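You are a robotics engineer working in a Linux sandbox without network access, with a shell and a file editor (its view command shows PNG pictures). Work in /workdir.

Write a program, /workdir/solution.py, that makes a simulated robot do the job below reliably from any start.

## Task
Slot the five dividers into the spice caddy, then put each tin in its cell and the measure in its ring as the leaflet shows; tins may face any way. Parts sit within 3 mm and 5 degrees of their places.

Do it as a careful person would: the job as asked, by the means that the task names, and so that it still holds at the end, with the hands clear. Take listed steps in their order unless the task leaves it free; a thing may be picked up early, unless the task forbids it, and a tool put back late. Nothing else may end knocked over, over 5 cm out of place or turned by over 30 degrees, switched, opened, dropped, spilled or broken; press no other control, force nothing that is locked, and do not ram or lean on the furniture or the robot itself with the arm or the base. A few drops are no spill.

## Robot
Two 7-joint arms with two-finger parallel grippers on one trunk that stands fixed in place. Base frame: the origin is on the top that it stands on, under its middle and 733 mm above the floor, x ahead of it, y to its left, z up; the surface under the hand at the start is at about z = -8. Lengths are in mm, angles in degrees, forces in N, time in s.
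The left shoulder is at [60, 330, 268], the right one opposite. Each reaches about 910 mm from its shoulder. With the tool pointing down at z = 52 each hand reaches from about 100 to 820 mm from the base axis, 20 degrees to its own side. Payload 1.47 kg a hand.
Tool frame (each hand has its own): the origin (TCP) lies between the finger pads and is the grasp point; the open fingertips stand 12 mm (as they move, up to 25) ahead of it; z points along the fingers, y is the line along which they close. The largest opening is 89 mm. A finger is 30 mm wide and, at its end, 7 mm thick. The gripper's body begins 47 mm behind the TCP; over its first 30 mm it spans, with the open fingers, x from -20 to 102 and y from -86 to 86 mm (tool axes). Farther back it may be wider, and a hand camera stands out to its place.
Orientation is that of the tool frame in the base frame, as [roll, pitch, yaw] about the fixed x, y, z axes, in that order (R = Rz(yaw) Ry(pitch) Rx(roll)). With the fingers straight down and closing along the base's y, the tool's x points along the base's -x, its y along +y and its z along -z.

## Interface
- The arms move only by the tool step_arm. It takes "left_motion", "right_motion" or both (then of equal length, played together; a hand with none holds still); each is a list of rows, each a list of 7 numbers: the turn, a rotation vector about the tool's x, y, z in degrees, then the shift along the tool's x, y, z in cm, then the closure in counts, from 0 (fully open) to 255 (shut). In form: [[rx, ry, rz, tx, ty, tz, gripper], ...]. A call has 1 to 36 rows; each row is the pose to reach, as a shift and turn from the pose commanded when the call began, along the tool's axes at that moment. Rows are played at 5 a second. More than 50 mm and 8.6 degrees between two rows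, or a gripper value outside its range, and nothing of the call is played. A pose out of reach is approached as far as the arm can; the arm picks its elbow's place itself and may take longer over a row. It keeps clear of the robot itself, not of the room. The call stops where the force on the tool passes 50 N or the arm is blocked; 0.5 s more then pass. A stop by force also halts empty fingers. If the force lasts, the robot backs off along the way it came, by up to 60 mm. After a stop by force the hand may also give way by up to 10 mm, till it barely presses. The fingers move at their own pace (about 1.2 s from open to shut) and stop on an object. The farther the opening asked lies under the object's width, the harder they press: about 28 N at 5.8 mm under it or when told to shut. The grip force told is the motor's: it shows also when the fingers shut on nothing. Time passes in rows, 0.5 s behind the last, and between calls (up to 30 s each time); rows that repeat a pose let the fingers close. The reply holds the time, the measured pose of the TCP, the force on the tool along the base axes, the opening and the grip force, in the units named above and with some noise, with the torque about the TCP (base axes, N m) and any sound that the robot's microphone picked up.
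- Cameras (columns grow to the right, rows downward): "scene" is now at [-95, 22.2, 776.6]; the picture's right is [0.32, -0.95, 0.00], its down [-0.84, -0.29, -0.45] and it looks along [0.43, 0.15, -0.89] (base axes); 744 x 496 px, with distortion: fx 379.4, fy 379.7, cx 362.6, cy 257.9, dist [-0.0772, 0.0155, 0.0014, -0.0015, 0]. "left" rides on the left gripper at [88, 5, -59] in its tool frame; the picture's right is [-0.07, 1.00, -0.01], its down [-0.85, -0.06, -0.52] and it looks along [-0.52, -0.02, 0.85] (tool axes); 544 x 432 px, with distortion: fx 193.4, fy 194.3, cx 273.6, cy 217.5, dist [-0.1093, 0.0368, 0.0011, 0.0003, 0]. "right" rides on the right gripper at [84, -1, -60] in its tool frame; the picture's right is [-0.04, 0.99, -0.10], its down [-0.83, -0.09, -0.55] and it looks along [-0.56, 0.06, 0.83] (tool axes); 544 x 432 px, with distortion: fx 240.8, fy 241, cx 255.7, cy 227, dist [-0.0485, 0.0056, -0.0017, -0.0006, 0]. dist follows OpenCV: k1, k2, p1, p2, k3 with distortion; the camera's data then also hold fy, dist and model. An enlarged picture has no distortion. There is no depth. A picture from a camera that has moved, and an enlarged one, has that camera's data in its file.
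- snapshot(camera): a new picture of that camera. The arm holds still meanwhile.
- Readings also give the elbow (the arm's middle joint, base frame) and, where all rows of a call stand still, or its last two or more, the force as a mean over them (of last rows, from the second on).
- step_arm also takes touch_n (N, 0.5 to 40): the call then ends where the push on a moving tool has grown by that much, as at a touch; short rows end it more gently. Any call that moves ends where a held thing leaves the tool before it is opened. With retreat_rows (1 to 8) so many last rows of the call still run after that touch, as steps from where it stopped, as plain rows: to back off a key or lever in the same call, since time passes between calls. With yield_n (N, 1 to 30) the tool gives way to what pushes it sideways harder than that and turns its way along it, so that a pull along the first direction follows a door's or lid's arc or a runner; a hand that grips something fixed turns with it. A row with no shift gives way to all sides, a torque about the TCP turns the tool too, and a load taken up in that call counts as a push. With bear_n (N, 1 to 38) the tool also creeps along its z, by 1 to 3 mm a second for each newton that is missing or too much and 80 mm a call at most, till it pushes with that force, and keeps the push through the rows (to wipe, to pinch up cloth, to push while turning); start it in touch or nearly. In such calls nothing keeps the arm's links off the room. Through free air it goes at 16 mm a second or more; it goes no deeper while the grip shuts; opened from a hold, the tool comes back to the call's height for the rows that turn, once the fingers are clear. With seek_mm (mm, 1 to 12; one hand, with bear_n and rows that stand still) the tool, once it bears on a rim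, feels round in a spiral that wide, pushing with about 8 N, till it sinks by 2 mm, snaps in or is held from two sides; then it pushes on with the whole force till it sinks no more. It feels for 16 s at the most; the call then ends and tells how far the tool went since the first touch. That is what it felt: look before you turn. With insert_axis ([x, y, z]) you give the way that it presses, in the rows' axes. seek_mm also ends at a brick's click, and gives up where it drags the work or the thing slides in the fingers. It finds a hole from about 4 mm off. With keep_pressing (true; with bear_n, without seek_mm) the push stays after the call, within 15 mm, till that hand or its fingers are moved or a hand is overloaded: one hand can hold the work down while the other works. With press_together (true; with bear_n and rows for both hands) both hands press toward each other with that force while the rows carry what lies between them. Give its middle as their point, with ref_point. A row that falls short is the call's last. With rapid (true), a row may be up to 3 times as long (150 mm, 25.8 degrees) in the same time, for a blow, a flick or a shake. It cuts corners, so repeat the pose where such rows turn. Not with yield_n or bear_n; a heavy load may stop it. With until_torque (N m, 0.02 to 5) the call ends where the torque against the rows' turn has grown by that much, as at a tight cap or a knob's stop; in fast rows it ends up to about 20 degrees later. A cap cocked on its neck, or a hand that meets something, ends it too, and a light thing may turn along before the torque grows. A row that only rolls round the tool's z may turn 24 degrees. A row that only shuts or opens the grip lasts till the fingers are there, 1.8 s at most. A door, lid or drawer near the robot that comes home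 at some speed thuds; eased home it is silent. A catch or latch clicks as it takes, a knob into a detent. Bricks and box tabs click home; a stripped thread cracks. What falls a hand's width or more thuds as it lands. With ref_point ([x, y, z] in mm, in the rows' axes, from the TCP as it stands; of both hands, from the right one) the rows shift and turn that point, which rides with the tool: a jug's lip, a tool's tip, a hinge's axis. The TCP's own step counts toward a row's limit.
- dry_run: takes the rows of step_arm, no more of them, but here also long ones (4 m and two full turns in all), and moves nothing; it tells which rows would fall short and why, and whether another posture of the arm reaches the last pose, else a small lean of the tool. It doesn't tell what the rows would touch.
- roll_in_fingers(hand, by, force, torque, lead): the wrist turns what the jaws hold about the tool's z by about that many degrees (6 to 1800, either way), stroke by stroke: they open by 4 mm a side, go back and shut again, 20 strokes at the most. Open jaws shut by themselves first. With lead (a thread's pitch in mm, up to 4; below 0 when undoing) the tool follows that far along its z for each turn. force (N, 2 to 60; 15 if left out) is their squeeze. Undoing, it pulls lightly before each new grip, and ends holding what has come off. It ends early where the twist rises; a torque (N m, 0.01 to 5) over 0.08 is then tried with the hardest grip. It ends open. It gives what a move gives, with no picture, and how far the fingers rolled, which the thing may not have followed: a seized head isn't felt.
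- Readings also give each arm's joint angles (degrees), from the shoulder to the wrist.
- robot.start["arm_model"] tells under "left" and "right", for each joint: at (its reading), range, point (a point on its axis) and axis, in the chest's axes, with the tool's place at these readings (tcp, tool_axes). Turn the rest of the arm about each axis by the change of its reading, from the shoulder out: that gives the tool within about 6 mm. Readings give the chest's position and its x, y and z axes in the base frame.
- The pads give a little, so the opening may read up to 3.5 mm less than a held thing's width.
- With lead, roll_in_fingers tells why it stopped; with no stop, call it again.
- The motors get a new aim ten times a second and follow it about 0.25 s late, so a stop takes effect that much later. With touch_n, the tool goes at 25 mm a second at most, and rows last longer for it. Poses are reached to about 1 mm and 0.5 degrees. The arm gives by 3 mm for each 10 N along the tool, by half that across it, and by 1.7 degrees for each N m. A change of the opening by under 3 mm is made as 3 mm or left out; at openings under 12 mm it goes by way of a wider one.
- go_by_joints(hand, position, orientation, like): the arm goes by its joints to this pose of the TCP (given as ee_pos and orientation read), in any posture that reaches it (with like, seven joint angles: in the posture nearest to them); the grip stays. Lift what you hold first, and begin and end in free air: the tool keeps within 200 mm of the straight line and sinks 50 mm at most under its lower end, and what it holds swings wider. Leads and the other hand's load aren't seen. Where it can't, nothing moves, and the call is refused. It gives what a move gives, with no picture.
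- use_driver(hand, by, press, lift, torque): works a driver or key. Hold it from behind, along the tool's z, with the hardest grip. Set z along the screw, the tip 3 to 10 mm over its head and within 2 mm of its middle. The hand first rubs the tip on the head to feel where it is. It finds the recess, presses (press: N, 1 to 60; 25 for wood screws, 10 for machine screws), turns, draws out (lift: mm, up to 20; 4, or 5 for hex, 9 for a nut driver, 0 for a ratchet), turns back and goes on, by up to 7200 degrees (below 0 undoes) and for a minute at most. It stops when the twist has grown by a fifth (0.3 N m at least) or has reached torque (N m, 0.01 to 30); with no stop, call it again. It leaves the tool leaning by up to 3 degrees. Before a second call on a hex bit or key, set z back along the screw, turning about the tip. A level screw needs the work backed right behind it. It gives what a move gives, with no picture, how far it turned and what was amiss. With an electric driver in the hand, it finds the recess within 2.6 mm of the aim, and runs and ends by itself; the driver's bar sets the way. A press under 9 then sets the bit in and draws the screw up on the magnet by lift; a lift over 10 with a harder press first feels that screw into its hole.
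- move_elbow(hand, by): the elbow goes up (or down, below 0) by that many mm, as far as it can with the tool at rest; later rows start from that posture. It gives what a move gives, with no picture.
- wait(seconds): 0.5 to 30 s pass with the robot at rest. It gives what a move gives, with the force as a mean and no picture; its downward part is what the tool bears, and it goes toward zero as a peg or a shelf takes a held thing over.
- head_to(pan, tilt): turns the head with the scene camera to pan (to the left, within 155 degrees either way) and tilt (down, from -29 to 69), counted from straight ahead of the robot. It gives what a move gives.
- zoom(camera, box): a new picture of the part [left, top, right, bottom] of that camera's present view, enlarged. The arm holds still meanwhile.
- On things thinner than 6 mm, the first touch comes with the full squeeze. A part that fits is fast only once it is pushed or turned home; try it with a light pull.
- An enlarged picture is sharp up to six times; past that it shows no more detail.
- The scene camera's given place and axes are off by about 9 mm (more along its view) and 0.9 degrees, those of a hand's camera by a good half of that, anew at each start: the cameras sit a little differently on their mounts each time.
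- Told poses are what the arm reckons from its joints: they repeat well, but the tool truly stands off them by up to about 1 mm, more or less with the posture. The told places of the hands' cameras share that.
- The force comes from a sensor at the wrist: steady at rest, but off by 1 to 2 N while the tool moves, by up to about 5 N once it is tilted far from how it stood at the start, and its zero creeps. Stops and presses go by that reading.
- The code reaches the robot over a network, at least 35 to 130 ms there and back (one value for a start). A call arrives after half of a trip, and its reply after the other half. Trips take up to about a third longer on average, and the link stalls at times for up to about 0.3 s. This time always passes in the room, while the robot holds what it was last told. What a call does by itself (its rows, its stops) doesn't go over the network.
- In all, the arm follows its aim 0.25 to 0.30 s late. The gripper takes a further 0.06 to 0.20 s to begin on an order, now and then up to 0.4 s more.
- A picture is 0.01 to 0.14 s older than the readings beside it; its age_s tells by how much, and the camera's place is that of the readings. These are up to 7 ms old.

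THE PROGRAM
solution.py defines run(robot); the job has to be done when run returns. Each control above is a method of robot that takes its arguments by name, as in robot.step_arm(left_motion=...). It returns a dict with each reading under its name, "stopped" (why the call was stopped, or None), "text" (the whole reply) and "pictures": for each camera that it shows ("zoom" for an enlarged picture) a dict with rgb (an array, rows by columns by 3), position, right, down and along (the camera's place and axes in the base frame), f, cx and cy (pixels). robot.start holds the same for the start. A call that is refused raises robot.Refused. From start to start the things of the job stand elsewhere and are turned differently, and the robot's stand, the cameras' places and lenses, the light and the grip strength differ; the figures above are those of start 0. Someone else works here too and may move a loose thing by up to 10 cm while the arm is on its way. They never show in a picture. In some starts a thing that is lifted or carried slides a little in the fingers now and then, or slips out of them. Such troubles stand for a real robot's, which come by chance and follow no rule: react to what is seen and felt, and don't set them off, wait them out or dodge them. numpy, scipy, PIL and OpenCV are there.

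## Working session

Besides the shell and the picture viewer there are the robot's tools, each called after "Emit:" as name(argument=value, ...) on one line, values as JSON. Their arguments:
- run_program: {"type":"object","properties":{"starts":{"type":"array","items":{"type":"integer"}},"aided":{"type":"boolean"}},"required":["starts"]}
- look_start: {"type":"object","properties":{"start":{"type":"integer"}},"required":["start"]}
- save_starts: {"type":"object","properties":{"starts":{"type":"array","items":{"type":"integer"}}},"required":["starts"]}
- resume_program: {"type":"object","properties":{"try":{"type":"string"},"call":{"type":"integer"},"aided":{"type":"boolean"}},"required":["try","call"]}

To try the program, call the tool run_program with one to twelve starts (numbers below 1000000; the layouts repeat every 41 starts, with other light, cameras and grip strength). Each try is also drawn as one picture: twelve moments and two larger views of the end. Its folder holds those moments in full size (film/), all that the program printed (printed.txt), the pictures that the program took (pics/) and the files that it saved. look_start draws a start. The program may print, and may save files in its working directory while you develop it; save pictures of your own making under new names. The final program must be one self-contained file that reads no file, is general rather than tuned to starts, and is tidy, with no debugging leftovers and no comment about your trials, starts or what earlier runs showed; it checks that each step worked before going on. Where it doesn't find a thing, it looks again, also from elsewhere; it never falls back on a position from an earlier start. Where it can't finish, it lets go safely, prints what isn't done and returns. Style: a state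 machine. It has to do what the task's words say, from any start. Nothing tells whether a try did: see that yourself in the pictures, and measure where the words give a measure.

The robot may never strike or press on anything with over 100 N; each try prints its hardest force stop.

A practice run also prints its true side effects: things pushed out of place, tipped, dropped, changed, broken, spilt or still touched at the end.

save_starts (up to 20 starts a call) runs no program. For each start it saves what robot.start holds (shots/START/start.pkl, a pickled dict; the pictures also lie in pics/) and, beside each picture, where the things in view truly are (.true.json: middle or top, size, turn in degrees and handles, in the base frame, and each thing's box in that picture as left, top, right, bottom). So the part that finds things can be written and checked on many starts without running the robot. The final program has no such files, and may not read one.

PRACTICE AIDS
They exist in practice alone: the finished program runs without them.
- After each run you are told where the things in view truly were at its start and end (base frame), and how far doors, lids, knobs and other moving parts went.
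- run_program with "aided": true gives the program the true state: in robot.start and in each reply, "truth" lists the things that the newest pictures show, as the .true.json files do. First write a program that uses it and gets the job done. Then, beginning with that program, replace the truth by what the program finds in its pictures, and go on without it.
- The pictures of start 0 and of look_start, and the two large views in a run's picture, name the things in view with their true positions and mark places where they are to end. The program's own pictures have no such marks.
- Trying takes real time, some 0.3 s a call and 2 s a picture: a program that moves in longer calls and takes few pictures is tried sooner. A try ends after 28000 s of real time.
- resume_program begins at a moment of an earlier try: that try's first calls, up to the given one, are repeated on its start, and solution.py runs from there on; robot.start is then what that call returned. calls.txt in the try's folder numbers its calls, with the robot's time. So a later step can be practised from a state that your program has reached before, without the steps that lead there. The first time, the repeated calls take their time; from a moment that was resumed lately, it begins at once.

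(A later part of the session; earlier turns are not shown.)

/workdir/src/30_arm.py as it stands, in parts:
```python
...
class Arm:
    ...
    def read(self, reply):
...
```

```bash
cd /workdir && cat dev/harness.py && cat dev/only_dividers.py && cat /tmp/x.py && cat dev/build.py && wc -l src/*.py
```

```text
# ---- development harness
import pickle as _pickle, os as _os, sys as _sys, traceback as _tb, io as _io, zlib as _zlib, base64 as _b64
np.set_printoptions(precision=2, suppress=True, linewidth=220)
_LOG = open("log.txt", "w", buffering=1); _N = [0, 0.0]; _ST = open("states.pkl", "wb"); _print = print
def log(*a):
    _print(f"[{_N[0]} {_N[1]:.0f}s]", *[round(float(x), 2) if isinstance(x, (float, np.floating)) else x for x in a], file=_LOG)
def print(*a): log("PRINT", *a); _print(" ".join(map(str, a))[:110])
class _P(_pickle.Pickler):
    def persistent_id(s, o):
        if isinstance(o, type) and globals().get(o.__name__) is o: return ("c", o.__name__)
        if isinstance(o, _Recorder): return ("r", 0)
        if isinstance(o, np.ndarray) and o.dtype == np.float32 and o.size > 1e5: return ("z", o.shape)
class _U(_pickle.Unpickler):
    def persistent_load(s, p): return globals()[p[1]] if p[0] == "c" else s.robot if p[0] == "r" else np.zeros(p[1], np.float32)
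def _enter(job, state):
    global _RESUME
    if _RESUME:
        u = _U(_io.BytesIO(_zlib.decompress(_b64.b85decode(_RESUME[2])))); u.robot = job.robot; old = u.load()
        for new, o in zip([job.room] + job.room.arms, [old["room"]] + old["room"].arms): o.__dict__ = {**new.__dict__, **o.__dict__}
        job.__dict__.update(old); _N[0] = _RESUME[0]; state = getattr(job, _RESUME[1]); _RESUME = None
        open("first.txt", "w").write(str(_N[0]))
    b = _io.BytesIO(); _P(b).dump(job.__dict__); _pickle.dump((_N[0], state.__name__, _zlib.compress(b.getvalue())), _ST); _ST.flush()
    log(state.__name__, __import__("resource").getrusage(0).ru_maxrss // 1024 if state.__name__ in ("calibrate", "search", "identify", "finish") else "")
    return state
class _Recorder:
    def __init__(s, robot):
        s._r = robot; s.start = robot.start; s.Refused = robot.Refused; s._f = open("rec.pkl", "wb"); s._dump("start", {}, robot.start)
    def _dump(s, name, kw, r):
        if isinstance(r, dict):
            r = dict(r); r["pictures"] = {k: {a: (b if a != "rgb" else 0) for a, b in p.items()} for k, p in r.get("pictures", {}).items()}
        _pickle.dump((name, kw, r), s._f); s._f.flush()
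    def __getattr__(s, name):
        f = getattr(s._r, name)
        def call(**kw):
            try: r = f(**kw)
            except s.Refused as e:
                s._dump(name, kw, str(e)); log("REFUSED", name, e); raise
            _N[0] += 1; _N[1] = r.get("t", _N[1]); s._dump(name, kw, r); s.last = r
            for k in r:
                if "sound" in k or "hear" in k: log("  SOUND", k, r[k])
            return r
        return call
_run = run
def run(robot):
    t0 = _os.times()
    try:
        if _RESUME:
            job = Job.__new__(Job); job.robot = _Recorder(robot)
            try: job.__init__(job.robot)
            except Exception: job.room = Room.__new__(Room); job.room.arms = []
            job.run()
        else: _run(_Recorder(robot))
    except Exception:
        log(_tb.format_exc()); _print("CRASH", _tb.format_exc()[-300:])
    t1 = _os.times(); log("real", t1.elapsed - t0.elapsed, "cpu", t1.user - t0.user)

_choose2 = Job.choose
def choose(self):
    left = self.room.empty_seats(Divider)
    self.bias = np.array([(0, 0), (-2.5, 1.0), (0, -2.0), (3.0, 0), (0, 0), (0, 0)][len(left)]) * (self.setbacks == 0)
    return _choose2(self) if left else self.finish
Job.choose = choose
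_free = Room.free_places
Room.free_places = lambda *a: _free(*a)[-2:]
_slot = Job.slot_in
def slot_in(self):
    if self.setbacks == 0 and len(self.room.empty_seats(Divider)) in ():
        raise Trouble("practice")
    return _slot(self)
Job.slot_in = slot_in
Room.lifted = [LongDivider([495.1, -530.6, -146.5], turn_by(-15.1 * UP), 0.9665)]
Arm.zero = np.zeros((2, 3))
# build.py [final] [run:call] [extra.py ...]
import glob,sys,pickle,base64
s=''.join(open(f).read() for f in sorted(glob.glob('/workdir/src/*.py')))
if 'final' in sys.argv: s=''.join(l for l in s.splitlines(True) if '#dbg' not in l).rstrip()+'\n'
else:
    blob=None
    for a in sys.argv[1:]:
        if ':' in a:
            run,call=a.split(':'); f=open(f'/workdir/runs/{run}/states.pkl','rb')
            while True:
                try: n,name,b=pickle.load(f)
                except EOFError: break
                if n==int(call) and blob is None: blob=(n,name,base64.b85encode(b).decode()); print('resume at',n,name,len(b))
            assert blob
        else: s+=open(a).read()
    s+=f'\n_RESUME={blob!r}\n'+open('/workdir/dev/harness.py').read()
compile(s,'solution.py','exec')
open('/workdir/solution.py','w').write(s); print(len(s.splitlines()),'lines')
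   134 src/10_geometry.py
   118 src/20_view.py
   458 src/25_things.py
   364 src/30_arm.py
   241 src/40_finding.py
   290 src/50_room.py
   198 src/60_planning.py
   151 src/70_looking.py
   410 src/80_job.py
  2364 total
```

```bash
cd /workdir && cat src/80_job.py
```

```text
# ---------------------------------------------------------------- the state machine

PATIENCE, DETOURS = 5, 10


class Job:
    """Each state is a method that does one step, checks it and returns the next state."""

    def __init__(self, robot):
        self.robot, self.room = robot, Room(robot)
        self.transfer = None
        self.clues = []
        self.setbacks = self.detours = self.inspections = 0

    def run(self):
        state = self.stand_ready
        while state:
            state = _enter(self, state)  #dbg
            try:
                state = state()
            except (Trouble, self.robot.Refused) as trouble:
                log("TROUBLE", trouble)  #dbg
                state = self.after_setback(trouble)
        left = [seat.name for seat in self.room.empty_seats()] if self.room.seats else ["everything"]
        print("Not done: " + ", ".join(left) if left else "The caddy is complete.")

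    def after_setback(self, trouble):
        self.setbacks += 1
        if self.setbacks <= PATIENCE:
            return self.recover if self.room.seats else self.find_work
        print(f"Giving up: {trouble}.")
        if self.setbacks > PATIENCE + 2 or self.room.working is None:
            return None
        return self.put_back if self.room.working.load else self.finish

    def stand_ready(self):
        for arm in self.room.arms:
            arm.follow([at_height(arm.aim, SURVEY_HEIGHT)])
            pose = self.room.parking_pose(arm)
            if not arm.swing(pose, arm.kinematics.solve([pose])[0][0]):
                arm.move(pose)
            self.room.stay(arm)
        return self.find_work

    def find_work(self):
        room, views = self.room, []
        for places in (((510, 330), (570, 60), (360, -30)), ((700, 250), (450, -150), (400, 650))):
            for arm in room.arms:
                arm.grip(WIDEST)
                for x, y in places:
                    place = np.array([x, y * np.sign(arm.kinematics.shoulder[1]), SURVEY_HEIGHT + 70])
                    if room.travel_to_any(arm, [arm.camera_pose(place, arm.outward(place) / 2, 22)]):
                        views.append(room.look(arm))
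            middle = np.array([480.0, 0, 0])
            caddy = find_caddy(views, at_height(middle, find_table(views, middle) + 20), (450, 600))
            caddy, share = caddy.fitted(views, [20, 20, 0, 0, 0, 5, 4], (16, 10, 6))
            log("caddy", caddy.place, caddy.yaw, caddy.scale, share)  #dbg
            leaflet = find_leaflet(views, caddy, caddy.place[2] - Caddy.HEIGHT)
            if share > 0.2 and leaflet:
                room.caddy = caddy
                room.leaflet, _ = leaflet.fitted(list(filter(leaflet.faces, views)), [20, 20, 5, 0, 0, 5], (16, 10, 6))
                return self.calibrate
        raise Trouble("the caddy or its leaflet is not to be seen")

    def calibrate(self):
        """Measures the caddy from all round and feels its floor, which also tells how each camera sits."""
        room = self.room
        for arm in room.arms[::-1]:
            caddy, views = room.caddy, []
            outward = arm.outward(caddy.place)
            arm.grip(WIDEST)
            for twist, tilt, height in ((-115, 25, 200), (-60, 0, 190), (0, 35, 330), (0, 5, 180),
                                        (60, 35, 220), (115, 5, 200)):
                yaw = outward + twist
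                place = caddy.place + height * UP + 3 * (30 - tilt) * heading(yaw)
                ways = sorted(itertools.product((0, 50, 100, 170, -60, -120), (0, 40, 80, 140, 200)), key=norm)
                if room.travel_to_any(arm, [arm.camera_pose(place - back * heading(outward) + rise * UP, yaw, tilt)
                                            for back, rise in ways]):
                    views.append(room.look(arm, caddy.corners(15)))
            for side in (110, -110):
                views.append(room.watch(arm, caddy.place + 330 * UP + 230 * heading(outward + side), caddy.corners(15)))
            views = list(filter(None, views))
            caddy, share = caddy.fitted(views, [20, 20, 20, 0, 0, 5, 6, *MOUNT_SPREAD], (16, 10, 5, 2.5, 1.5))
            log("rough", arm.side, len(views), caddy.place, caddy.yaw, caddy.scale * 100, share, views[0].mount)  #dbg
            if len(views) < 4 or share < 0.85:
                raise Trouble("the caddy could not be measured")
            room.caddy = caddy = with_ring_placed(caddy, views)
            floor = feel_floor(room, arm)
            if floor is not None:
                caddy = caddy.put(at_height(caddy.place, floor + Caddy.DEPTH * caddy.scale), caddy.axes)
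                room.caddy, share = caddy.fitted(views, [5, 5, 0, 0, 0, 1, 2, *MOUNT_SPREAD], (4, 2.5, 1.5))
            log("calibrated", arm.side, len(views), room.caddy.place, room.caddy.yaw, room.caddy.scale * 100, share, views[0].mount)  #dbg
            wood = Patch(caddy.world(-Caddy.DEPTH * UP), 40, 10).points
            arm.mount = views[0].mount
            arm.tint = np.median([view.sample(wood)[0] for view in views], (0, 1, 2)) / WOOD
            log("tint", arm.tint)  #dbg
        return self.read_leaflet

    def read_leaflet(self):
        room = self.room
        panel = room.leaflet.sheet((135, 50), (85, 65), 10)
        for offset, arm in itertools.product(([0, -190, 230], [-90, -260, 180], [60, -220, 330]), room.arms):
            arm.grip(WIDEST)
            view = room.watch(arm, panel.middle + room.leaflet.axes @ offset, panel.points, 4)
            colours = read_plan(view, room.leaflet) if view else None
            if colours is not None:
                room.seats, self.setbacks = list_seats(colours), 0
                return self.search
        raise Trouble("the leaflet can't be read")

    def search(self):
        """Looks over the work top, twice if need be, till no part is missing."""
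        room = self.room
        for turn in (0, 60):
            for places in itertools.chain([self.clues], places_to_search(room)):
                settle(room, [doubt for place in places for doubt in scan(room, place, turn + 40 * self.setbacks)])
                if not any(map(room.lacks, KINDS)):
                    return self.identify
        return self.identify

    def identify(self):
        """Takes a close look at the lid of each standing tin that has not had one."""
        room = self.room
        tins = [tin for tin in room.unidentified() if not tin.lies]
        arm = room.nearest_arm(np.mean([tin.place for tin in tins] or [room.caddy.place], 0))
        while tins:
            tin = min(tins, key=lambda other: apart(other.place, arm.pose))
            tins.remove(tin)
            for rise, other in itertools.product((125, 220), sorted(room.arms, key=lambda other: other is not arm)):
                if tin.colour is None:
                    other.grip(WIDEST)
                    view = room.watch(other, tin.place + rise * UP, tin.lid(), 4)
                    tin.colour = tin.lid_colour(view) if view else None
                    log("   lid", tin.middle, tin.colour)  #dbg
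        return self.choose

    def choose(self):
        seats = self.room.empty_seats()
        if not seats:
            return self.inspect if self.inspections < 3 else self.finish
        transfer = next(filter(None, plans(self.room)), None)
        if transfer is None or self.detours > DETOURS:
            raise Trouble(f"no part can be brought to the place of {seats[0].name}")
        log("PLAN", transfer.part.name, getattr(transfer.goal, "name", "spot"), transfer.arm.side, transfer.cost, transfer.final, transfer.pick, transfer.place)  #dbg
        self.transfer = transfer
        return self.approach

    def approach(self):
        """Takes a close look at the part, to see that it is still there and just how it stands."""
        room, arm, expected = self.room, self.transfer.arm, self.transfer.part
        views = look_closely(room, arm, expected, [0]) if isinstance(expected, Divider) or expected.lean > 4 else []
        if room.slotted(expected):
            relocate_caddy(room, arm)
        arm.grip(self.transfer.hold.opening)
        if not room.travel_to_any(arm, [hover(room, self.transfer.pick, arm.boxes(), rise) for rise in (70, 20)], SNUG - 1):
            raise Trouble(f"the hand can't get above the {expected.name}")
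        views.append(room.look(arm, expected.surroundings()))
        part, share = (room.slotted(expected), 1.0) if room.slotted(expected) else room.locate(expected, views)
        log("   close", expected.local(part.place), part.lean, share)  #dbg
        if share < 0.55 or apart(part.middle, expected.middle) > 10:
            room.parts.remove(expected)
            raise Trouble(f"the {part.name} is not where it was")
        for neighbour in room.without([expected]).loose(Divider):
            if apart(neighbour.middle, part.middle) < 60:
                room.confirm(neighbour, views)
        room.parts[room.parts.index(expected)] = part
        if isinstance(self.transfer.goal, Transfer):
            transfer = plan_handover(room, part, [arm])
        else:
            transfer = plan_transfer(room, part, {self.transfer.goal: 0}, [arm], final=self.transfer.final)
        if transfer is None:
            self.detours += 1
            return self.choose
        self.transfer = transfer
        return self.grasp

    def grasp(self):
        room, (_, arm, part, hold, pick, *_) = self.room, self.transfer
        above = hover(room, pick, loaded_boxes(hold.opening, hold))
        if np.abs(arm.unwound(above) - arm.aim)[3:].max() > 20:
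            room.travel(arm, above)
        near = pick + (above - pick) * min(1, 30 / (above - pick)[2])
        room.failed_grips.append(pick)
        arm.move(near)
        arm.follow([pick], 5, touch_n=TOUCH)
        if norm(arm.pose - pick) > (4 if part.lies else 2.5):
            raise Trouble(f"the fingers met something on their way round the {part.name}")
        if arm.stopped and part.lies:
            arm.move(shifted(arm.pose, UP))
        arm.grip(0)
        log("   grip", arm.opening, part.WIDTH * part.scale, arm.pose - pick, arm.force)  #dbg
        if not arm.has(hold):
            arm.grip(hold.opening)
            raise Trouble(f"the fingers missed the {part.name}")
        arm.load, room.failed_grips = hold, []
        room.parts.remove(part)
        room.lifted.append(part)
        arm.move(near, pace=12)
        arm.move(above)
        return self.carry

    def hand_over(self):
        """Holds a divider out to the other hand, which takes it by its faces. The hand that is left empty withdraws."""
        room, giver, onward = self.room, self.transfer.arm, self.transfer.goal
        taker = onward.arm
        room.travel(giver, self.transfer.place)
        room.stay(giver)
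        taker.grip(RECEIVING)
        with suppress(Trouble):
            room.travel(taker, drawn_back(onward.pick, STAND_OFF))
            taker.look()  #dbg
            if taker.follow([onward.pick], 5, touch_n=TOUCH):
                taker.grip(0)
        log("   handover", taker.opening, giver.opening, taker.force, giver.force, taker.pose - onward.pick)  #dbg
        if taker.has(onward.hold):
            self.transfer, taker.load, giver.load = onward, onward.hold, None
        keeper, empty = self.transfer.arm, room.other(self.transfer.arm)
        empty.grip(RECEIVING + 8)
        empty.follow([drawn_back(empty.aim, STAND_OFF)], 15)
        taker.look()  #dbg
        room.stay(keeper)
        with suppress(Trouble):
            room.park(empty)
        room.working = keeper
        if keeper is giver:
            raise Trouble(f"the {taker.side} hand did not get hold of the {onward.part.name}")
        return self.carry

    def carry(self):
        """Takes the part over the caddy, and looks how it sits in the fingers and where the caddy stands."""
        if isinstance(self.transfer.goal, Transfer):
            return self.hand_over
        room, arm, part, place = self.room, self.transfer.arm, self.transfer.part, self.aim_at_goal()
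        if isinstance(part, Cylinder):
            room.overlook(arm, place[:3], place[3], 200)
            view = room.look(arm, arm.carried().surroundings(12))
            before = arm.carried()  #dbg
            carried, share = arm.carried().located_in_hand(view)
            log("   in hand", before.local(carried.place), Rotation.from_matrix(before.axes.T @ carried.axes).as_rotvec(degrees=True), share, arm.opening, arm.force)  #dbg
            if share > 0.4:
                arm.note_load(carried)
        elif not room.travel_to_any(arm, [hover(room, shifted(place, ahead * heading(place[3])), arm.boxes())
                                          for ahead in (-12, 0)], TIGHT):
            raise Trouble(f"the {part.name} can't be taken over its place")
        if not arm.has(arm.load):
            raise Trouble(f"the {part.name} has slipped out of the fingers")
        seating = isinstance(self.transfer.goal, Seat)
        if seating and not fit_caddy(room, room.look(arm), [arm.carried()]):
            relocate_caddy(room, arm)
        room.travel(arm, hover(room, self.aim_at_goal(), arm.boxes()))
        return self.slot_in if seating and isinstance(part, Divider) else self.lower

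    def aim_at_goal(self):
        """Works out anew where the tool has to stand for the held part to be in its place."""
        room, arm = self.room, self.transfer.arm
        placed = self.transfer.goal.part(room.caddy)
        _, place = best_grip(room, arm, placed, arm.load, room.low_things(placed.place), TIGHT)
        if place is None:
            raise Trouble(f"the {placed.name} can't be set down as it is held")
        self.transfer = self.transfer._replace(place=shifted(place, -turn_by(place[3] * UP) @ arm.drift))
        return self.transfer.place

    def slot_in(self):
        """Dips the divider's near end into its slot, slides it up to the wall and lets the far end in."""
        arm = self.transfer.arm
        seated = self.transfer.goal.part(self.room.caddy).spun_like(arm.carried())

        def pose(ahead, aside, near, far):
            """With the divider's lower corners that far from their places, and that high over the rim."""
            pitch = (far - near) / (2 * seated.HALF * seated.scale)
            rise = Caddy.DEPTH * seated.scale + (near + far) / 2
            ahead, aside = np.array([ahead, aside]) + getattr(self, "bias", 0)  #dbg
            change = np.array([ahead + seated.HEIGHT * pitch, aside, rise, 0, np.degrees(pitch), 0, 0])
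            return seated.nudged(change).tool_poses(arm.load, [0])[0]

        def dips(ahead, aside, depth):
            arm.follow([pose(ahead, aside, -depth, 16 - depth)], 2, touch_n=PUSH)
            log("   dip", ahead, aside, depth, not arm.stopped, (arm.force @ axes_of(arm.pose)).round(1), arm.moment @ axes_of(arm.pose))  #dbg
            return not arm.caught()

        arm.move(pose(-2, 0, 14, 30))
        arm.tare()
        for ahead, aside in ((-2, 0), (0.5, 0), (-4.5, 0), (-2, 1.5), (-2, -1.5)):
            arm.move(pose(ahead, aside, 5, 21), pace=4)
            if dips(ahead, aside, 3) and dips(ahead, aside, 6):
                for further in (2.5, 4, 5.5, 7):
                    arm.follow([pose(ahead + further, aside, -6, 8)], 1.5, touch_n=PUSH)
                    log("   slide", further, not arm.stopped, (arm.force @ axes_of(arm.pose)).round(1), arm.moment @ axes_of(arm.pose))  #dbg
                    if arm.force @ seated.axes[:, 0] < -0.7:
                        arm.follow([pose(ahead + further, aside, -6, -6)], 1, touch_n=PUSH)
                        return self.set_down
                break
            arm.move(shifted(arm.aim, 8 * UP), pace=4)
        raise Trouble(f"the {seated.name} did not find its slot")

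    def lower(self):
        arm, place = self.transfer.arm, self.transfer.place
        arm.move(shifted(place, (Caddy.DEPTH + 8) * UP))
        arm.tare()
        arm.follow([shifted(place, (12 if isinstance(arm.load, Divider) else 3) * UP)], 3, touch_n=TOUCH)
        return self.set_down

    def set_down(self):
        _, arm, part, _, _, goal, place, _ = self.transfer
        seating = isinstance(goal, Seat)
        if isinstance(part, Divider) or isinstance(part, Measure) and seating:
            stands = arm.work_down(place[2], SLIDE if seating else CLIP_PLAY)
        else:
            stands = arm.ease_down(place[2])
        if not stands or not arm.has(arm.load):
            raise Trouble(f"the {part.name} did not go down into its place")
        log("   down", arm.pose - place)  #dbg
        arm.let_go()
        return self.press if seating and isinstance(part, Divider) else self.check

    def press(self):
        """Presses the divider home with shut fingers, which also tells how high it stands."""
        room, arm, place = self.room, self.transfer.arm, self.transfer.place
        placed = self.transfer.goal.part(room.caddy)
        height = place[2] + placed.place[2] - lowest(place, hand_boxes(0))
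        arm.move(at_height(arm.aim, height + 10), pace=12)
        arm.grip(0)
        touched = arm.feel_down(height, 6)
        log("   pressed", touched and touched - height, arm.force)  #dbg
        arm.move(hover(room, arm.aim, arm.boxes()))
        arm.look()  #dbg
        if touched is None:
            raise Trouble(f"the {placed.name} is not to be felt in its place")
        return self.note(placed.put(placed.place + (touched - height) * UP, placed.axes), abs(touched - height) < 2.5)

    def check(self):
        """Looks how the part stands in its seat. What it is off by goes to correct the arm's aim."""
        room, (_, arm, part, _, _, goal, place, final) = self.room, self.transfer
        arm.move(hover(room, arm.aim, arm.boxes()), pace=20)
        if not final:
            return self.note(goal.part(room.caddy), False)
        seen = examine(room, arm, goal, place[3])
        if seen is None:
            raise Trouble(f"the {part.name} is not to be seen in its place")
        miss = at_height(seen.place - goal.part(room.caddy).place, 0)
        if norm(miss) < 4:
            arm.drift += 0.5 * miss @ turn_by(place[3] * UP)
        return self.note(seen, norm(miss) < min(1.8 + 0.2 * self.detours, 2.4))

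    def inspect(self):
        """Looks once more at every tin and at the measure, as later work may have moved them."""
        room, arm = self.room, self.room.nearest_arm(self.room.caddy.place)
        arm.grip(WIDEST)
        for seat in room.seats:
            if issubclass(seat.kind, Cylinder):
                seen = examine(room, arm, seat, arm.outward(room.caddy.place))
                seat.filled = seen is not None and apart(seen.place, seat.part(room.caddy).place) < 2.4
                if seen is not None and not seat.filled:
                    room.parts.append(seen)
        self.inspections += 1
        return self.choose if room.empty_seats() else self.finish

    def note(self, placed, exact):
        """Counts the seat as filled, or the part as one that is still to be moved."""
        if exact and self.transfer.final:
            self.transfer.goal.filled = True
            self.setbacks = self.detours = 0
        else:
            self.room.parts.append(self.transfer.part.put(placed.place, placed.axes))
            self.detours += 1
        return self.identify

    def recover(self):
        """Draws the hand up and finds the caddy again."""
        room = self.room
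        arm, former = room.working, room.caddy
        self.clues = [arm.pose[:3]]
        arm.look()  #dbg
        arm.follow([hover(room, arm.aim, arm.boxes(), 0)], 15)
        if arm.load and not arm.has(arm.load):
            arm.load = None
        relocate_caddy(room, arm)
        if arm.load:
            again = apart(former.place, room.caddy.place) > 8 or isinstance(arm.load, Cylinder) and self.setbacks % 2
            return self.carry if again else self.put_back
        return self.search

    def put_back(self):
        """Stands the part where it was taken from, or else in a free place."""
        room, arm = self.room, self.transfer.arm
        ends = [goal.part(room.caddy) for goal in room.free_places(self.transfer.part)]
        for placed in ends + [self.transfer.part]:
            _, pose = best_grip(room, arm, placed, arm.load, room.low_things(placed.place), TIGHT)
            if pose is not None and room.get_to(arm, hover(room, pose, arm.boxes())):
                arm.tare()
                if isinstance(placed, Cylinder) or placed.lies:
                    arm.feel_down(pose[2] + 3, 12, PUSH)
                else:
                    arm.follow([shifted(pose, 18 * UP)], 5, touch_n=TOUCH)
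                    if not arm.work_down(pose[2], CLIP_PLAY) and self.setbacks <= PATIENCE:
                        raise Trouble(f"the {placed.name} does not go back into its clips")
                log("   put back", arm.pose - pose, bool(arm.stopped))  #dbg
                arm.let_go()
                arm.move(hover(room, arm.aim, arm.boxes()), pace=15)
                return self.note(placed, False) if self.setbacks <= PATIENCE else self.finish
        raise Trouble(f"there is no place to put the {arm.load.name} down")

    def finish(self):
        self.room.park(self.room.working)


def run(robot):
    Job(robot).run()
```

```bash
cd /workdir && python3 - <<'E'
s=open('dev/harness.py').read()
s=s.replace('if isinstance(o, type) and globals()','if isinstance(o, (type, type(log))) and globals()')
open('dev/harness.py','w').write(s)
E
python3 dev/build.py dev/only_dividers.py /tmp/x.py 026_start25:215; cat src/50_room.py src/60_planning.py
```

```text
resume at 215 identify 106652
2440 lines
# ---------------------------------------------------------------- moving about the room

CARRY_HEIGHT = 85.0
SURVEY_HEIGHT = 380.0
AMPLE, SNUG, TIGHT = 22.0, 6.0, 1.0


def column(foot, radius, height):
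    return (at_height(foot, 0) + radius * spokes(36) + np.arange(0, height, 12)[:, None, None] * UP).reshape(-1, 3)


def capsule(a, b, radius, count=4):
    return (np.linspace(a, b, count)[:, None] + radius * unit(box_surface((-3, -3, -3), (3, 3, 3), 1))).reshape(-1, 3)


def hand_surface(boxes):
    return np.concatenate([box_surface(low, high, 15) for low, high in boxes])


class Room:
    """What stands where, and how an arm gets about in it. One arm works while the other is parked."""

    def __init__(self, robot):
        self.arms = [Arm(robot, side) for side in ("left", "right")]
        self.working = None
        self.caddy = self.leaflet = None
        self.parts, self.seats, self.lifted, self.failed_grips = [], [], [], []
        feet = [at_height(arm.kinematics.shoulder, 0) for arm in self.arms]
        self.stand = [column(foot, 64, 340) for foot in feet]
        if "head pan, tilt" in robot.start:
            self.stand += [column([-20, 0, 0], 60, 30), column([-20, 0, 0], 40, 600)]
        self.opposite = {arm: np.zeros((0, 3)) for arm in self.arms}

    def other(self, arm):
        return self.arms[1 - self.arms.index(arm)]

    def stay(self, arm):
        """Leaves an arm where it is, as a thing that the other one has to keep clear of."""
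        places, axes, _, _ = arm.kinematics.forward(arm.joints[None])
        shoulder, elbow, hinge = places[0, 1], places[0, 3], axes[0, 1]
        middles, radii = arm.kinematics.balls(arm.joints[None])
        self.opposite[self.other(arm)] = np.concatenate(
            [capsule(shoulder - 40 * hinge, shoulder + 60 * hinge, 85), capsule(shoulder, elbow, 65),
             arm.pose[:3] + hand_surface(arm.boxes()) @ axes_of(arm.pose).T]
            + [capsule(middle, middle, radius, 1) for middle, radius in zip(middles[0], radii)])
        self.working = None

    @property
    def table(self):
        return self.caddy.place[2] - Caddy.HEIGHT * self.caddy.scale

    def tall_things(self):
        """Points on the robot's stand, on the leaflet, and on a fence along the back of the work top."""
        if self.leaflet is None:
            return np.concatenate(self.stand)
        fence = self.leaflet.world(box_surface((-900, 160, 110), (900, 180, 190), 20))
        return np.concatenate(self.stand + [self.leaflet.surface(), fence])

    def move_caddy(self, caddy):
        """Notes a new place for the caddy and for the loose parts in it."""
        for part in self.parts:
            if self.caddy.covers(part.middle):
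                part.place = caddy.world(self.caddy.local(part.place))
                part.axes = caddy.axes @ self.caddy.axes.T @ part.axes
        self.caddy = caddy

    def seated(self, kind=Part):
        return [seat.part(self.caddy) for seat in self.seats if seat.filled and issubclass(seat.kind, kind)]

    def low_things(self, near):
        """Points on the caddy and on the parts round a place."""
        parts = [part for part in self.parts + self.seated() if apart(part.place, near) < 300]
        return np.concatenate([thing.surface() for thing in [self.caddy] + parts])

    def locate(self, part, views):
        """Fits a part where it is thought to be.

        A cylinder in a cell shows only above the rim. A divider stands out against its tray, but
        elsewhere it is easily mistaken, so that its fit counts for less.
        """
        part, trust = copy.copy(part), 1.0
        if isinstance(part, Divider):
            part.tone, trust = (None, 0.88) if self.astray(part) else (warm_lightness, 1.0)
        else:
            part.hidden_below = self.caddy.place[2] + 6 if self.caddy.covers(part.middle) and not part.lies else -np.inf
        part, share = part.located(views) if views else (part, 0.0)
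        return part, trust * share

    def astray(self, part):
        """Whether a part has fallen over, or is a divider that stands on other wood."""
        raised = self.caddy.covers(part.middle) or part.foot[2] > self.table + 15
        return part.lies or isinstance(part, Divider) and raised

    def slotted(self, part):
        """A loose divider as the slots in which it stands align it, or None if it stands in none."""
        for seat in self.empty_seats(type(part)) if isinstance(part, Divider) and not part.lies else []:
            seated = seat.part(self.caddy)
            if np.abs(seated.local(part.core())[:, 1]).max() < 5 and part.foot[2] < self.caddy.place[2] - 5:
                return seated.put(at_height(seated.place, part.place[2]), seated.axes)
        return None

    def confirm(self, part, views):
        """Whether the pictures show a loose part about where it was. A good fit is noted as its place."""
        seen, share = self.locate(part, views)
        there = share > 0.55 and apart(seen.middle, part.middle) < 5
        if there and share > 0.75:
            part.place, part.axes = seen.place, seen.axes
        return there

    def without(self, parts):
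        """The room as it would be with these loose parts taken away."""
        other = copy.copy(self)
        other.parts = [part for part in self.parts if part not in parts]
        return other

    def loose(self, kind):
        return [part for part in self.parts if isinstance(part, kind)]

    def empty_seats(self, kind=Part):
        return [seat for seat in self.seats if not seat.filled and issubclass(seat.kind, kind)]

    def lacks(self, kind):
        return len(self.loose(kind)) < len(self.empty_seats(kind))

    def parts_for(self, seat):
        if seat.colour is None:
            return self.loose(seat.kind)
        tins, seats = [tin for tin in self.loose(Tin) if tin.colour is not None], self.empty_seats(Tin)
        pairs = match_colours([tin.colour for tin in tins], [other.colour for other in seats]) if tins else []
        return [tins[i] for i, j in pairs if seats[j] is seat]

    def unidentified(self):
        return [tin for tin in self.loose(Tin) if tin.colour is None]

    def rests_level(self, part):
        """Whether the part stands or lies on a level spot outside the caddy."""
        return abs(wrap(part.lean, 90)) < 4 and part.foot[2] < self.table + 10 and not self.caddy.covers(part.foot, 45)

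    def free_places(self, part, yaws=()):
        """Where the part could stand, or lie toward these yaws, for a while.

        A divider can also stand aslant on top of the caddy. A tin's own seat isn't offered.
        """
        goals = [Spot(placed) for other in filter(self.rests_level, [part] + self.lifted[::-1])
                 for placed in part.instead_of(other, yaws)]
        if isinstance(part, Divider):
            top = self.caddy.world(part.HEIGHT * UP)
            goals += [Spot(part.put(top, self.caddy.axes @ turn_by(yaw * UP))) for yaw in (52, -52)]
        elif not yaws:
            goals += [seat for seat in self.empty_seats(type(part))
                      if seat.colour is None or part not in self.parts_for(seat)]
        room = self.without([part] if part.lies else [])
        return [goal for goal in goals if not room.in_the_way(goal.part(self.caddy))]

    def in_the_way(self, placed):
        """The loose parts that take up some of a placed part's room."""
        return [part for part in self.parts if part.gap_to(placed) < 4]

    def leeway(self, arm, joints, boxes):
        """For each posture, how far the arm stays from the tall things."""
        points = np.r_[self.tall_things(), self.opposite[arm]]
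        middles, radii = arm.kinematics.balls(joints)
        gaps = cKDTree(points).query(middles)[0]
        if self.caddy:
            gaps = np.minimum(gaps, middles[..., 2] - self.table - 50)
        return np.minimum(clearance(arm.kinematics.poses(joints), boxes, points), (gaps - radii).min(1))

    def headroom(self, poses, boxes):
        """How far each pose stays above the height at which things are carried."""
        floor = self.table + CARRY_HEIGHT if self.leaflet else SURVEY_HEIGHT - 80
        return lowest(poses, boxes) - floor

    def routes(self, arm, goal):
        """Lists of poses that lead to the goal, from the plainest to the most roundabout."""
        start, goal = arm.aim, arm.unwound(goal)
        yield [goal]
        for rise in (15, 50, 110, 190):
            up, over = (at_height(end, max(start[2], goal[2]) + rise) for end in (start, goal))
            middle = (up + over) / 2
            yield from ([*stops, goal] for stops in ([middle], [up], [over], [up, over], [up, middle, over]))
        chance = np.random.default_rng(0)
        for spread, count in itertools.product(np.linspace(10, 200, 150), (1, 2, 3)):
            stray = chance.normal(size=(count, 6)) * [1, 1, 1, 0.3, 0.2, 0] * spread
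            yield [*(np.linspace(start, goal, count + 2)[1:-1] + at_height(stray, np.abs(stray[:, 2]))), goal]

    def travel(self, arm, goal):
        if not self.get_to(arm, goal):
            raise Trouble(f"the {arm.side} arm has no clear way to where it is needed")

    def get_to(self, arm, goal):
        """Takes the arm to a pose above the work, by the first route that is clear. Returns whether there was one."""
        if self.working not in (None, arm):
            self.park(self.working)
        self.working = arm
        if norm(arm.unwound(goal) - arm.aim) < 0.5:
            return True
        boxes = arm.boxes()
        ends = np.r_[[arm.joints], arm.kinematics.solve([goal])[0]]
        tightest = self.leeway(arm, ends, boxes).min() - 2
        dip = min(self.headroom(arm.kinematics.poses(ends), boxes).min(), 0) - 6
        for gap, route in itertools.product((18, 8), self.routes(arm, goal)):
            if arm.barred(route).any():
                continue
            postures, reached = arm.kinematics.solve(route)
            swept = subdivide(arm.joints, postures, 2, 10)
            if (reached.all() and self.headroom(arm.kinematics.poses(swept), boxes).min() > dip
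                    and self.leeway(arm, swept, boxes).min() > min(gap, tightest)):
                if len(route) > 1: log("  route", gap, np.array(route).round().tolist())  #dbg
                for pose, joints in zip(route, postures):
                    if not arm.sweep(pose, joints):
                        arm.bar(pose)
                        return self.get_to(arm, goal)
                return True
        log("  NO ROUTE", arm.aim, goal)  #dbg
        arm.bar(goal)
        return False

    def parking_pose(self, arm):
        shoulder = arm.kinematics.shoulder
        yaw = np.sign(shoulder[1]) * 45
        return make_pose(at_height(shoulder + 380 * heading(yaw), SURVEY_HEIGHT), yaw, 10)

    def park(self, arm):
        self.working = arm
        if not any(self.get_to(arm, shifted(self.parking_pose(arm), rise * UP)) for rise in (0, 25, -25, 50)):
            raise Trouble(f"the {arm.side} arm can't be parked")
        self.stay(arm)

    def usable(self, arm, poses, boxes, gap=AMPLE):
        """Which of the poses the arm can take with that much leeway, and with some play in its joints."""
        joints, good = arm.kinematics.solve(poses)
        good &= (arm.kinematics.spare(joints) > min(gap, SNUG) * 2 / 3) & ~arm.barred(poses)
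        if good.any():
            good[good] = self.leeway(arm, joints[good], boxes) > gap
        return good

    def clear(self, arm, poses, boxes, gap=AMPLE):
        """Which of the poses are usable and lie above the work."""
        return self.usable(arm, poses, boxes, gap) & (self.headroom(poses, boxes) > 0)

    def travel_to_any(self, arm, poses, gap=AMPLE):
        """Goes to the first of the poses that is clear. Returns whether there was one."""
        poses = np.asarray(poses).reshape(-1, 6)
        clear = self.clear(arm, poses, arm.boxes(), gap) if len(poses) else []
        return any(self.get_to(arm, pose) for pose in poses[clear][:8])

    def watch(self, arm, place, points, concern=1.0):
        """A picture of the points from about that place, or None if the camera can't be got there.

        concern tells how much it matters that none of them is hidden.
        """
        inward = -heading(arm.outward(place))
        ways = np.array(list(itertools.product((0, 90, -90), (0, 90), range(-120, 121, 30), (5, 25, 45))))
        poses = np.array([arm.camera_pose(place + back * inward + rise * UP, arm.outward(place) + twist, tilt)
                          for back, rise, twist, tilt in ways])
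        hidden = np.array([1 - view.sample(points)[1].mean() for view in arm.previews(poses)])
        turns = np.abs(arm.unwound(poses) - arm.aim)[:, 3:].sum(1)
        costs = concern * hidden + np.abs(ways) @ [1 / 300, 1 / 300, 1 / 1000, 0] + turns / 1000
        return self.look(arm, points) if self.travel_to_any(arm, poses[np.argsort(costs)]) else None

    def overlook(self, arm, point, yaw, height):
        """Takes the arm's camera over a point of the caddy, with about that yaw, so that it sees enough of the rim."""
        inner = np.array([Caddy.HALF_X - 35, Caddy.HALF_Y - 35, 0])
        place = self.caddy.world(np.clip(self.caddy.local(point), -inner, inner)) + height * UP
        inward, hiding = -heading(arm.outward(place)), self.seated(Cylinder)
        ways = np.array(list(itertools.product((0, 40, -40, 90, -90, 150, 220), (0, 50, 110, 180),
                                               (0, 30, -30, 70, -70, 120, -120), (0, -15, 15, 30))))
        poses = np.array([arm.camera_pose(place + back * inward + rise * UP, yaw + turn, 20 + tilt)
                          for back, rise, turn, tilt in ways])
        clear, costs = self.clear(arm, poses, arm.boxes()), np.abs(ways) @ [1, 1, 1, 1.5]
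        best = [i for i in np.argsort(costs) if clear[i]][:60]
        costs[best] -= [15 * min(16, *self.caddy.sides_in_sight(view.without(hiding)))
                        for view in arm.previews(poses[best])]
        if not self.travel_to_any(arm, poses[best][np.argsort(costs[best])]):
            raise Trouble(f"the {arm.side} hand can't get a view of the caddy")

    def look(self, arm, points=None):
        """A picture in which whatever the robot's stand covers is masked."""
        arm.rest()
        view = arm.look(points)
        for post in self.stand[:2]:
            for rings in np.array_split(post, 7):
                if np.min((rings - view.place) @ view.axes[:, 2]) > 20:
                    view.hide(rings - (rings - rings.mean(0)) * [0.25, 0.25, -0.4])
        return view

    def nearest_arm(self, point):
        return min(self.arms, key=lambda arm: apart(arm.kinematics.shoulder, point))


# ---------------------------------------------------------------- planning

Transfer = namedtuple("Transfer", "cost arm part hold pick goal place final")
DETOUR = 10.0
RECEIVING, STAND_OFF = 36.0, 60.0


def hover(room, poses, boxes, least=20.0):
    """The poses drawn up, square to the closing line, till the boxes are at carrying height."""
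    closing = axes_of(poses)[..., 1]
    way = UP - closing * closing[..., 2:]
    raised = np.array(poses)
    raised[..., :3] += way / way[..., 2:] * np.maximum(3 - room.headroom(poses, boxes), least)[..., None]
    return raised


def best_grip(room, arm, part, hold, obstacles, gap=SNUG):
    """The cost and the pose of the best way for the arm to have that hold on the part where it is.

    Plans ask for a wider gap than is needed to carry them out, as things never stand quite where they were seen.
    """
    poses = arm.unwound(part.tool_poses(hold, part.SPINS))
    hand, loaded = hand_boxes(hold.opening), loaded_boxes(hold.opening, hold)
    poses = poses[(np.abs(poses[:, 5]) < part.MOST_ROLL - gap) & (axes_of(poses)[:, 2, 2] < -gap / 30)
                  & (lowest(poses, hand) > min(room.table + gap, part.middle[2] - 11))]
    if len(poses):
        poses = poses[room.usable(arm, poses, hand, gap)]
    if len(poses):
        poses = poses[room.usable(arm, hover(room, poses, loaded), loaded, gap)]
    if not len(poses):
        return np.inf, None
    gaps, joints = clearance(poses, hand, obstacles), arm.kinematics.solve(poses)[0]
    costs = (20 * np.exp(-gaps / 2) + 20 * np.exp(-room.leeway(arm, joints, hand) / 10) + np.abs(poses[:, 5]) / 8
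             + (arm.twist(poses) / 110) ** 2 + (np.maximum(np.abs(joints[:, 0]) - 85, 0) / 8) ** 2)
    for failed in room.failed_grips:
        costs += 15 * np.exp(-(apart(poses, failed) + norm(wrap(poses - failed, 180)[:, 3:])) / 50)
    costs[gaps < gap / 3 - 3] = np.inf
    return costs.min(), poses[np.argmin(costs)] if costs.min() < np.inf else None


def cheapest(transfers):
    return min(filter(None, transfers), key=lambda transfer: transfer.cost, default=None)


def plan_transfer(room, part, goals, arms, final=True):
    """The best way for one of the arms to take the part to one of the goals in one grip, or None.

    goals maps seats or spots to what each costs.
    """
    best, least = None, np.inf
    ends = {goal: goal.part(room.caddy) for goal in goals}
    obstacles = {end: room.without([part]).low_things(end.place) for end in (part, *ends.values())}
    ways = [(cost + (arm is not room.working), arm, hold) for arm in arms for cost, hold in part.holds()]
    for cost, arm, hold in sorted(ways, key=lambda way: way[0]):
        if cost + min(goals.values(), default=np.inf) + 1 >= least:
            break
        pick_cost, pick = best_grip(room, arm, part, hold, obstacles[part])
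        for goal, end in ends.items():
            total = cost + pick_cost + goals[goal]
            if total < least:
                place_cost, place = best_grip(room, arm, end, hold, obstacles[end])
                if total + place_cost < least:
                    least = total + place_cost
                    best = Transfer(least, arm, part, hold, pick, goal, place, final)
    return best


def plan_stopover(room, part, seat=None, allowed=bool):
    """A transfer that stands the part in a free place; if a seat is given, in one from which it can go on to it."""
    goals = {}
    for goal in room.free_places(part):
        placed = goal.part(room.caddy)
        onward = seat and plan_transfer(room.without([part]), placed, {seat: 0}, room.arms)
        if allowed(placed) and (onward or not seat):
            hindrance = 7 - goal.step if goal in room.seats else DETOUR * room.caddy.covers(placed.middle)
            goals[goal] = DETOUR + (onward.cost if seat else 0) + hindrance
    return plan_transfer(room, part, goals, room.arms, final=False)


def meeting(room, giver, hold, next_hold):
    """Poses for both hands, in free air, at which each has its hold on the same part; or None."""
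    taker, best = room.other(giver), (np.inf, None)
    ways = np.array(list(itertools.product((400, 500, 600), [0], room.table + np.array([210, 320]),
                                           range(-120, 121, 30), (0, 25, -25), (0, 20, -20, 45, -45, 70, -70))))
    for beside in hold.tool_poses(next_hold, hold.SPINS):
        if clearance([beside], hand_boxes(RECEIVING), hand_surface(hand_boxes(hold.opening + 10)))[0] < 15:
            continue
        partners = pose_from(ways[:, :3] + axes_of(ways) @ beside[:3], axes_of(ways) @ axes_of(beside))
        pairs = np.stack([giver.unwound(ways), taker.unwound(partners)], 1)[np.abs(partners[:, 5]) < 80]
        for (i, arm, held), back in itertools.product(((0, giver, hold), (1, taker, next_hold)), (0, STAND_OFF)):
            pairs = pairs[room.clear(arm, drawn_back(pairs[:, i], back), loaded_boxes(RECEIVING, held))]
            if not len(pairs):
                break
        for pair in pairs:
            joints = [arm.kinematics.solve([pose])[0] for arm, pose in zip((giver, taker), pair)]
            (middles, radii), (others, _) = giver.kinematics.balls(joints[0]), taker.kinematics.balls(joints[1])
            gap = np.min(norm(middles[0, :, None] - others[0]) - radii[:, None] - radii)
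            cost = np.abs(np.array(joints)[:, 0, [4, 6]]).max() + pair[0, 2] / 5 - min(gap, 120)
            if gap > 40 and cost < best[0]:
                best = cost, pair
    return best[1]


def passed_on(room, part, giver, grips, onwards):
    """The best transfer by which the giver, with one of the grips, holds a part out for one of the onward transfers."""
    options = sorted(itertools.product(grips, filter(None, onwards)), key=lambda pair: pair[0][0] + pair[1].cost)
    for (cost, hold, pick), onward in options[:300]:
        poses = meeting(room, giver, hold, onward.hold)
        if poses is not None:
            return Transfer(cost + onward.cost, giver, part, hold, pick, onward._replace(pick=poses[1]), poses[0], False)
    return None


def plan_handover(room, part, givers):
    """A transfer that lifts a flat divider by its edges and passes it on; the other hand may have to pass it back."""
    def grips(arm, placed, holds):
        obstacles = room.without([part]).low_things(placed.place)
        found = [(cost, hold, *best_grip(room, arm, placed, hold, obstacles)) for cost, hold in holds]
        return [(cost + extra, hold, pose) for cost, hold, extra, pose in found if pose is not None]

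    def seatings(arm):
        return [Transfer(cost, arm, part, hold, None, seat, place, True) for seat in room.empty_seats(type(part))
                for cost, hold, place in grips(arm, seat.part(room.caddy), part.holds())]

    def by_way_of(giver, taker):
        relays = [(cost + DETOUR, hold, None) for cost, hold in part.holds() if abs(hold.place[0]) > 40]
        onwards = seatings(taker) or [passed_on(room, part, taker, relays, seatings(giver))]
        return passed_on(room, part, giver, grips(giver, part, part.edge_holds()), onwards)

    return cheapest(by_way_of(giver, room.other(giver)) for giver in givers)


def plan_righting(room, part):
    """A transfer that stands a lying part up, or that first lays it down where this is easier."""
    def by_way_of(goal):
        first = plan_transfer(room, part, {goal: DETOUR / 2}, room.arms, final=False)
        onward = first and plan_stopover(room.without([part]), goal.part(room.caddy))
        return onward and first._replace(cost=first.cost + onward.cost)

    if isinstance(part, Divider) and part.lies:
        return plan_handover(room, part, room.arms)
    direct = plan_stopover(room, part)
    if not part.lies or direct and direct.cost < 2.8 * DETOUR:
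        return direct
    relays = filter(None, map(by_way_of, room.free_places(part, range(0, 360, 45))))
    return cheapest([direct, *itertools.islice(relays, 8)])


def plan_clearing(room, part):
    """A transfer of a neighbour that touches the part or keeps the hand from it."""
    unhindered = plan_righting(room.without(room.parts), part)

    def gap(other):
        if unhindered is None:
            return part.gap_to(other) - 4
        return clearance([unhindered.pick], hand_boxes(unhindered.hold.opening), other.surface())[0]

    return cheapest(plan_stopover(room, other, allowed=lambda placed: gap(placed) > placed.WIDTH / 2 + 5)
                    for other in room.without([part]).parts if gap(other) < 2)


def rightings(room, kind):
    """Transfers toward standing up the parts of a kind that have fallen, or whose lids can't be seen."""
    for part in room.loose(kind):
        if part.lies or part in room.unidentified():
            righting = plan_righting(room, part)
            if righting is None or righting.cost > 3.5 * DETOUR:
                yield plan_clearing(room, part)
            yield righting


def plan_for(room, seat):
    """The next transfer toward filling the seat, or None."""
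    parts, intruders = room.parts_for(seat), room.in_the_way(seat.part(room.caddy))
    for intruder in intruders:
        if intruder not in parts:
            return plan_stopover(room, intruder)
    direct = cheapest(plan_transfer(room, part, {seat: 0}, room.arms) for part in intruders or parts)
    if direct and direct.cost < 1.5 * DETOUR:
        return direct
    return cheapest([direct] + [plan_stopover(room, part, seat) for part in intruders or parts])


def plans(room):
    """Transfers toward the leaflet's next step, the likeliest first; None for those that can't be made.

    Fallen tins come first, so that their lids can be told apart; fallen dividers last, when there is more room.
    """
    kind, step = room.empty_seats()[0].kind, room.empty_seats()[0].step
    source = np.mean([part.middle for part in room.loose(kind)] or [room.caddy.place], 0)
    shoulder = room.nearest_arm(source).kinematics.shoulder
    seats = sorted((seat for seat in room.empty_seats() if seat.step == step),
                   key=lambda seat: -apart(seat.part(room.caddy).place, shoulder))
    ways = [rightings(room, kind), (plan_for(room, seat) for seat in seats)]
    clearings = (plan_clearing(room, part) for seat in seats for part in room.parts_for(seat))
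    return itertools.chain(*(ways[::-1] if issubclass(kind, Divider) else ways), clearings)
```

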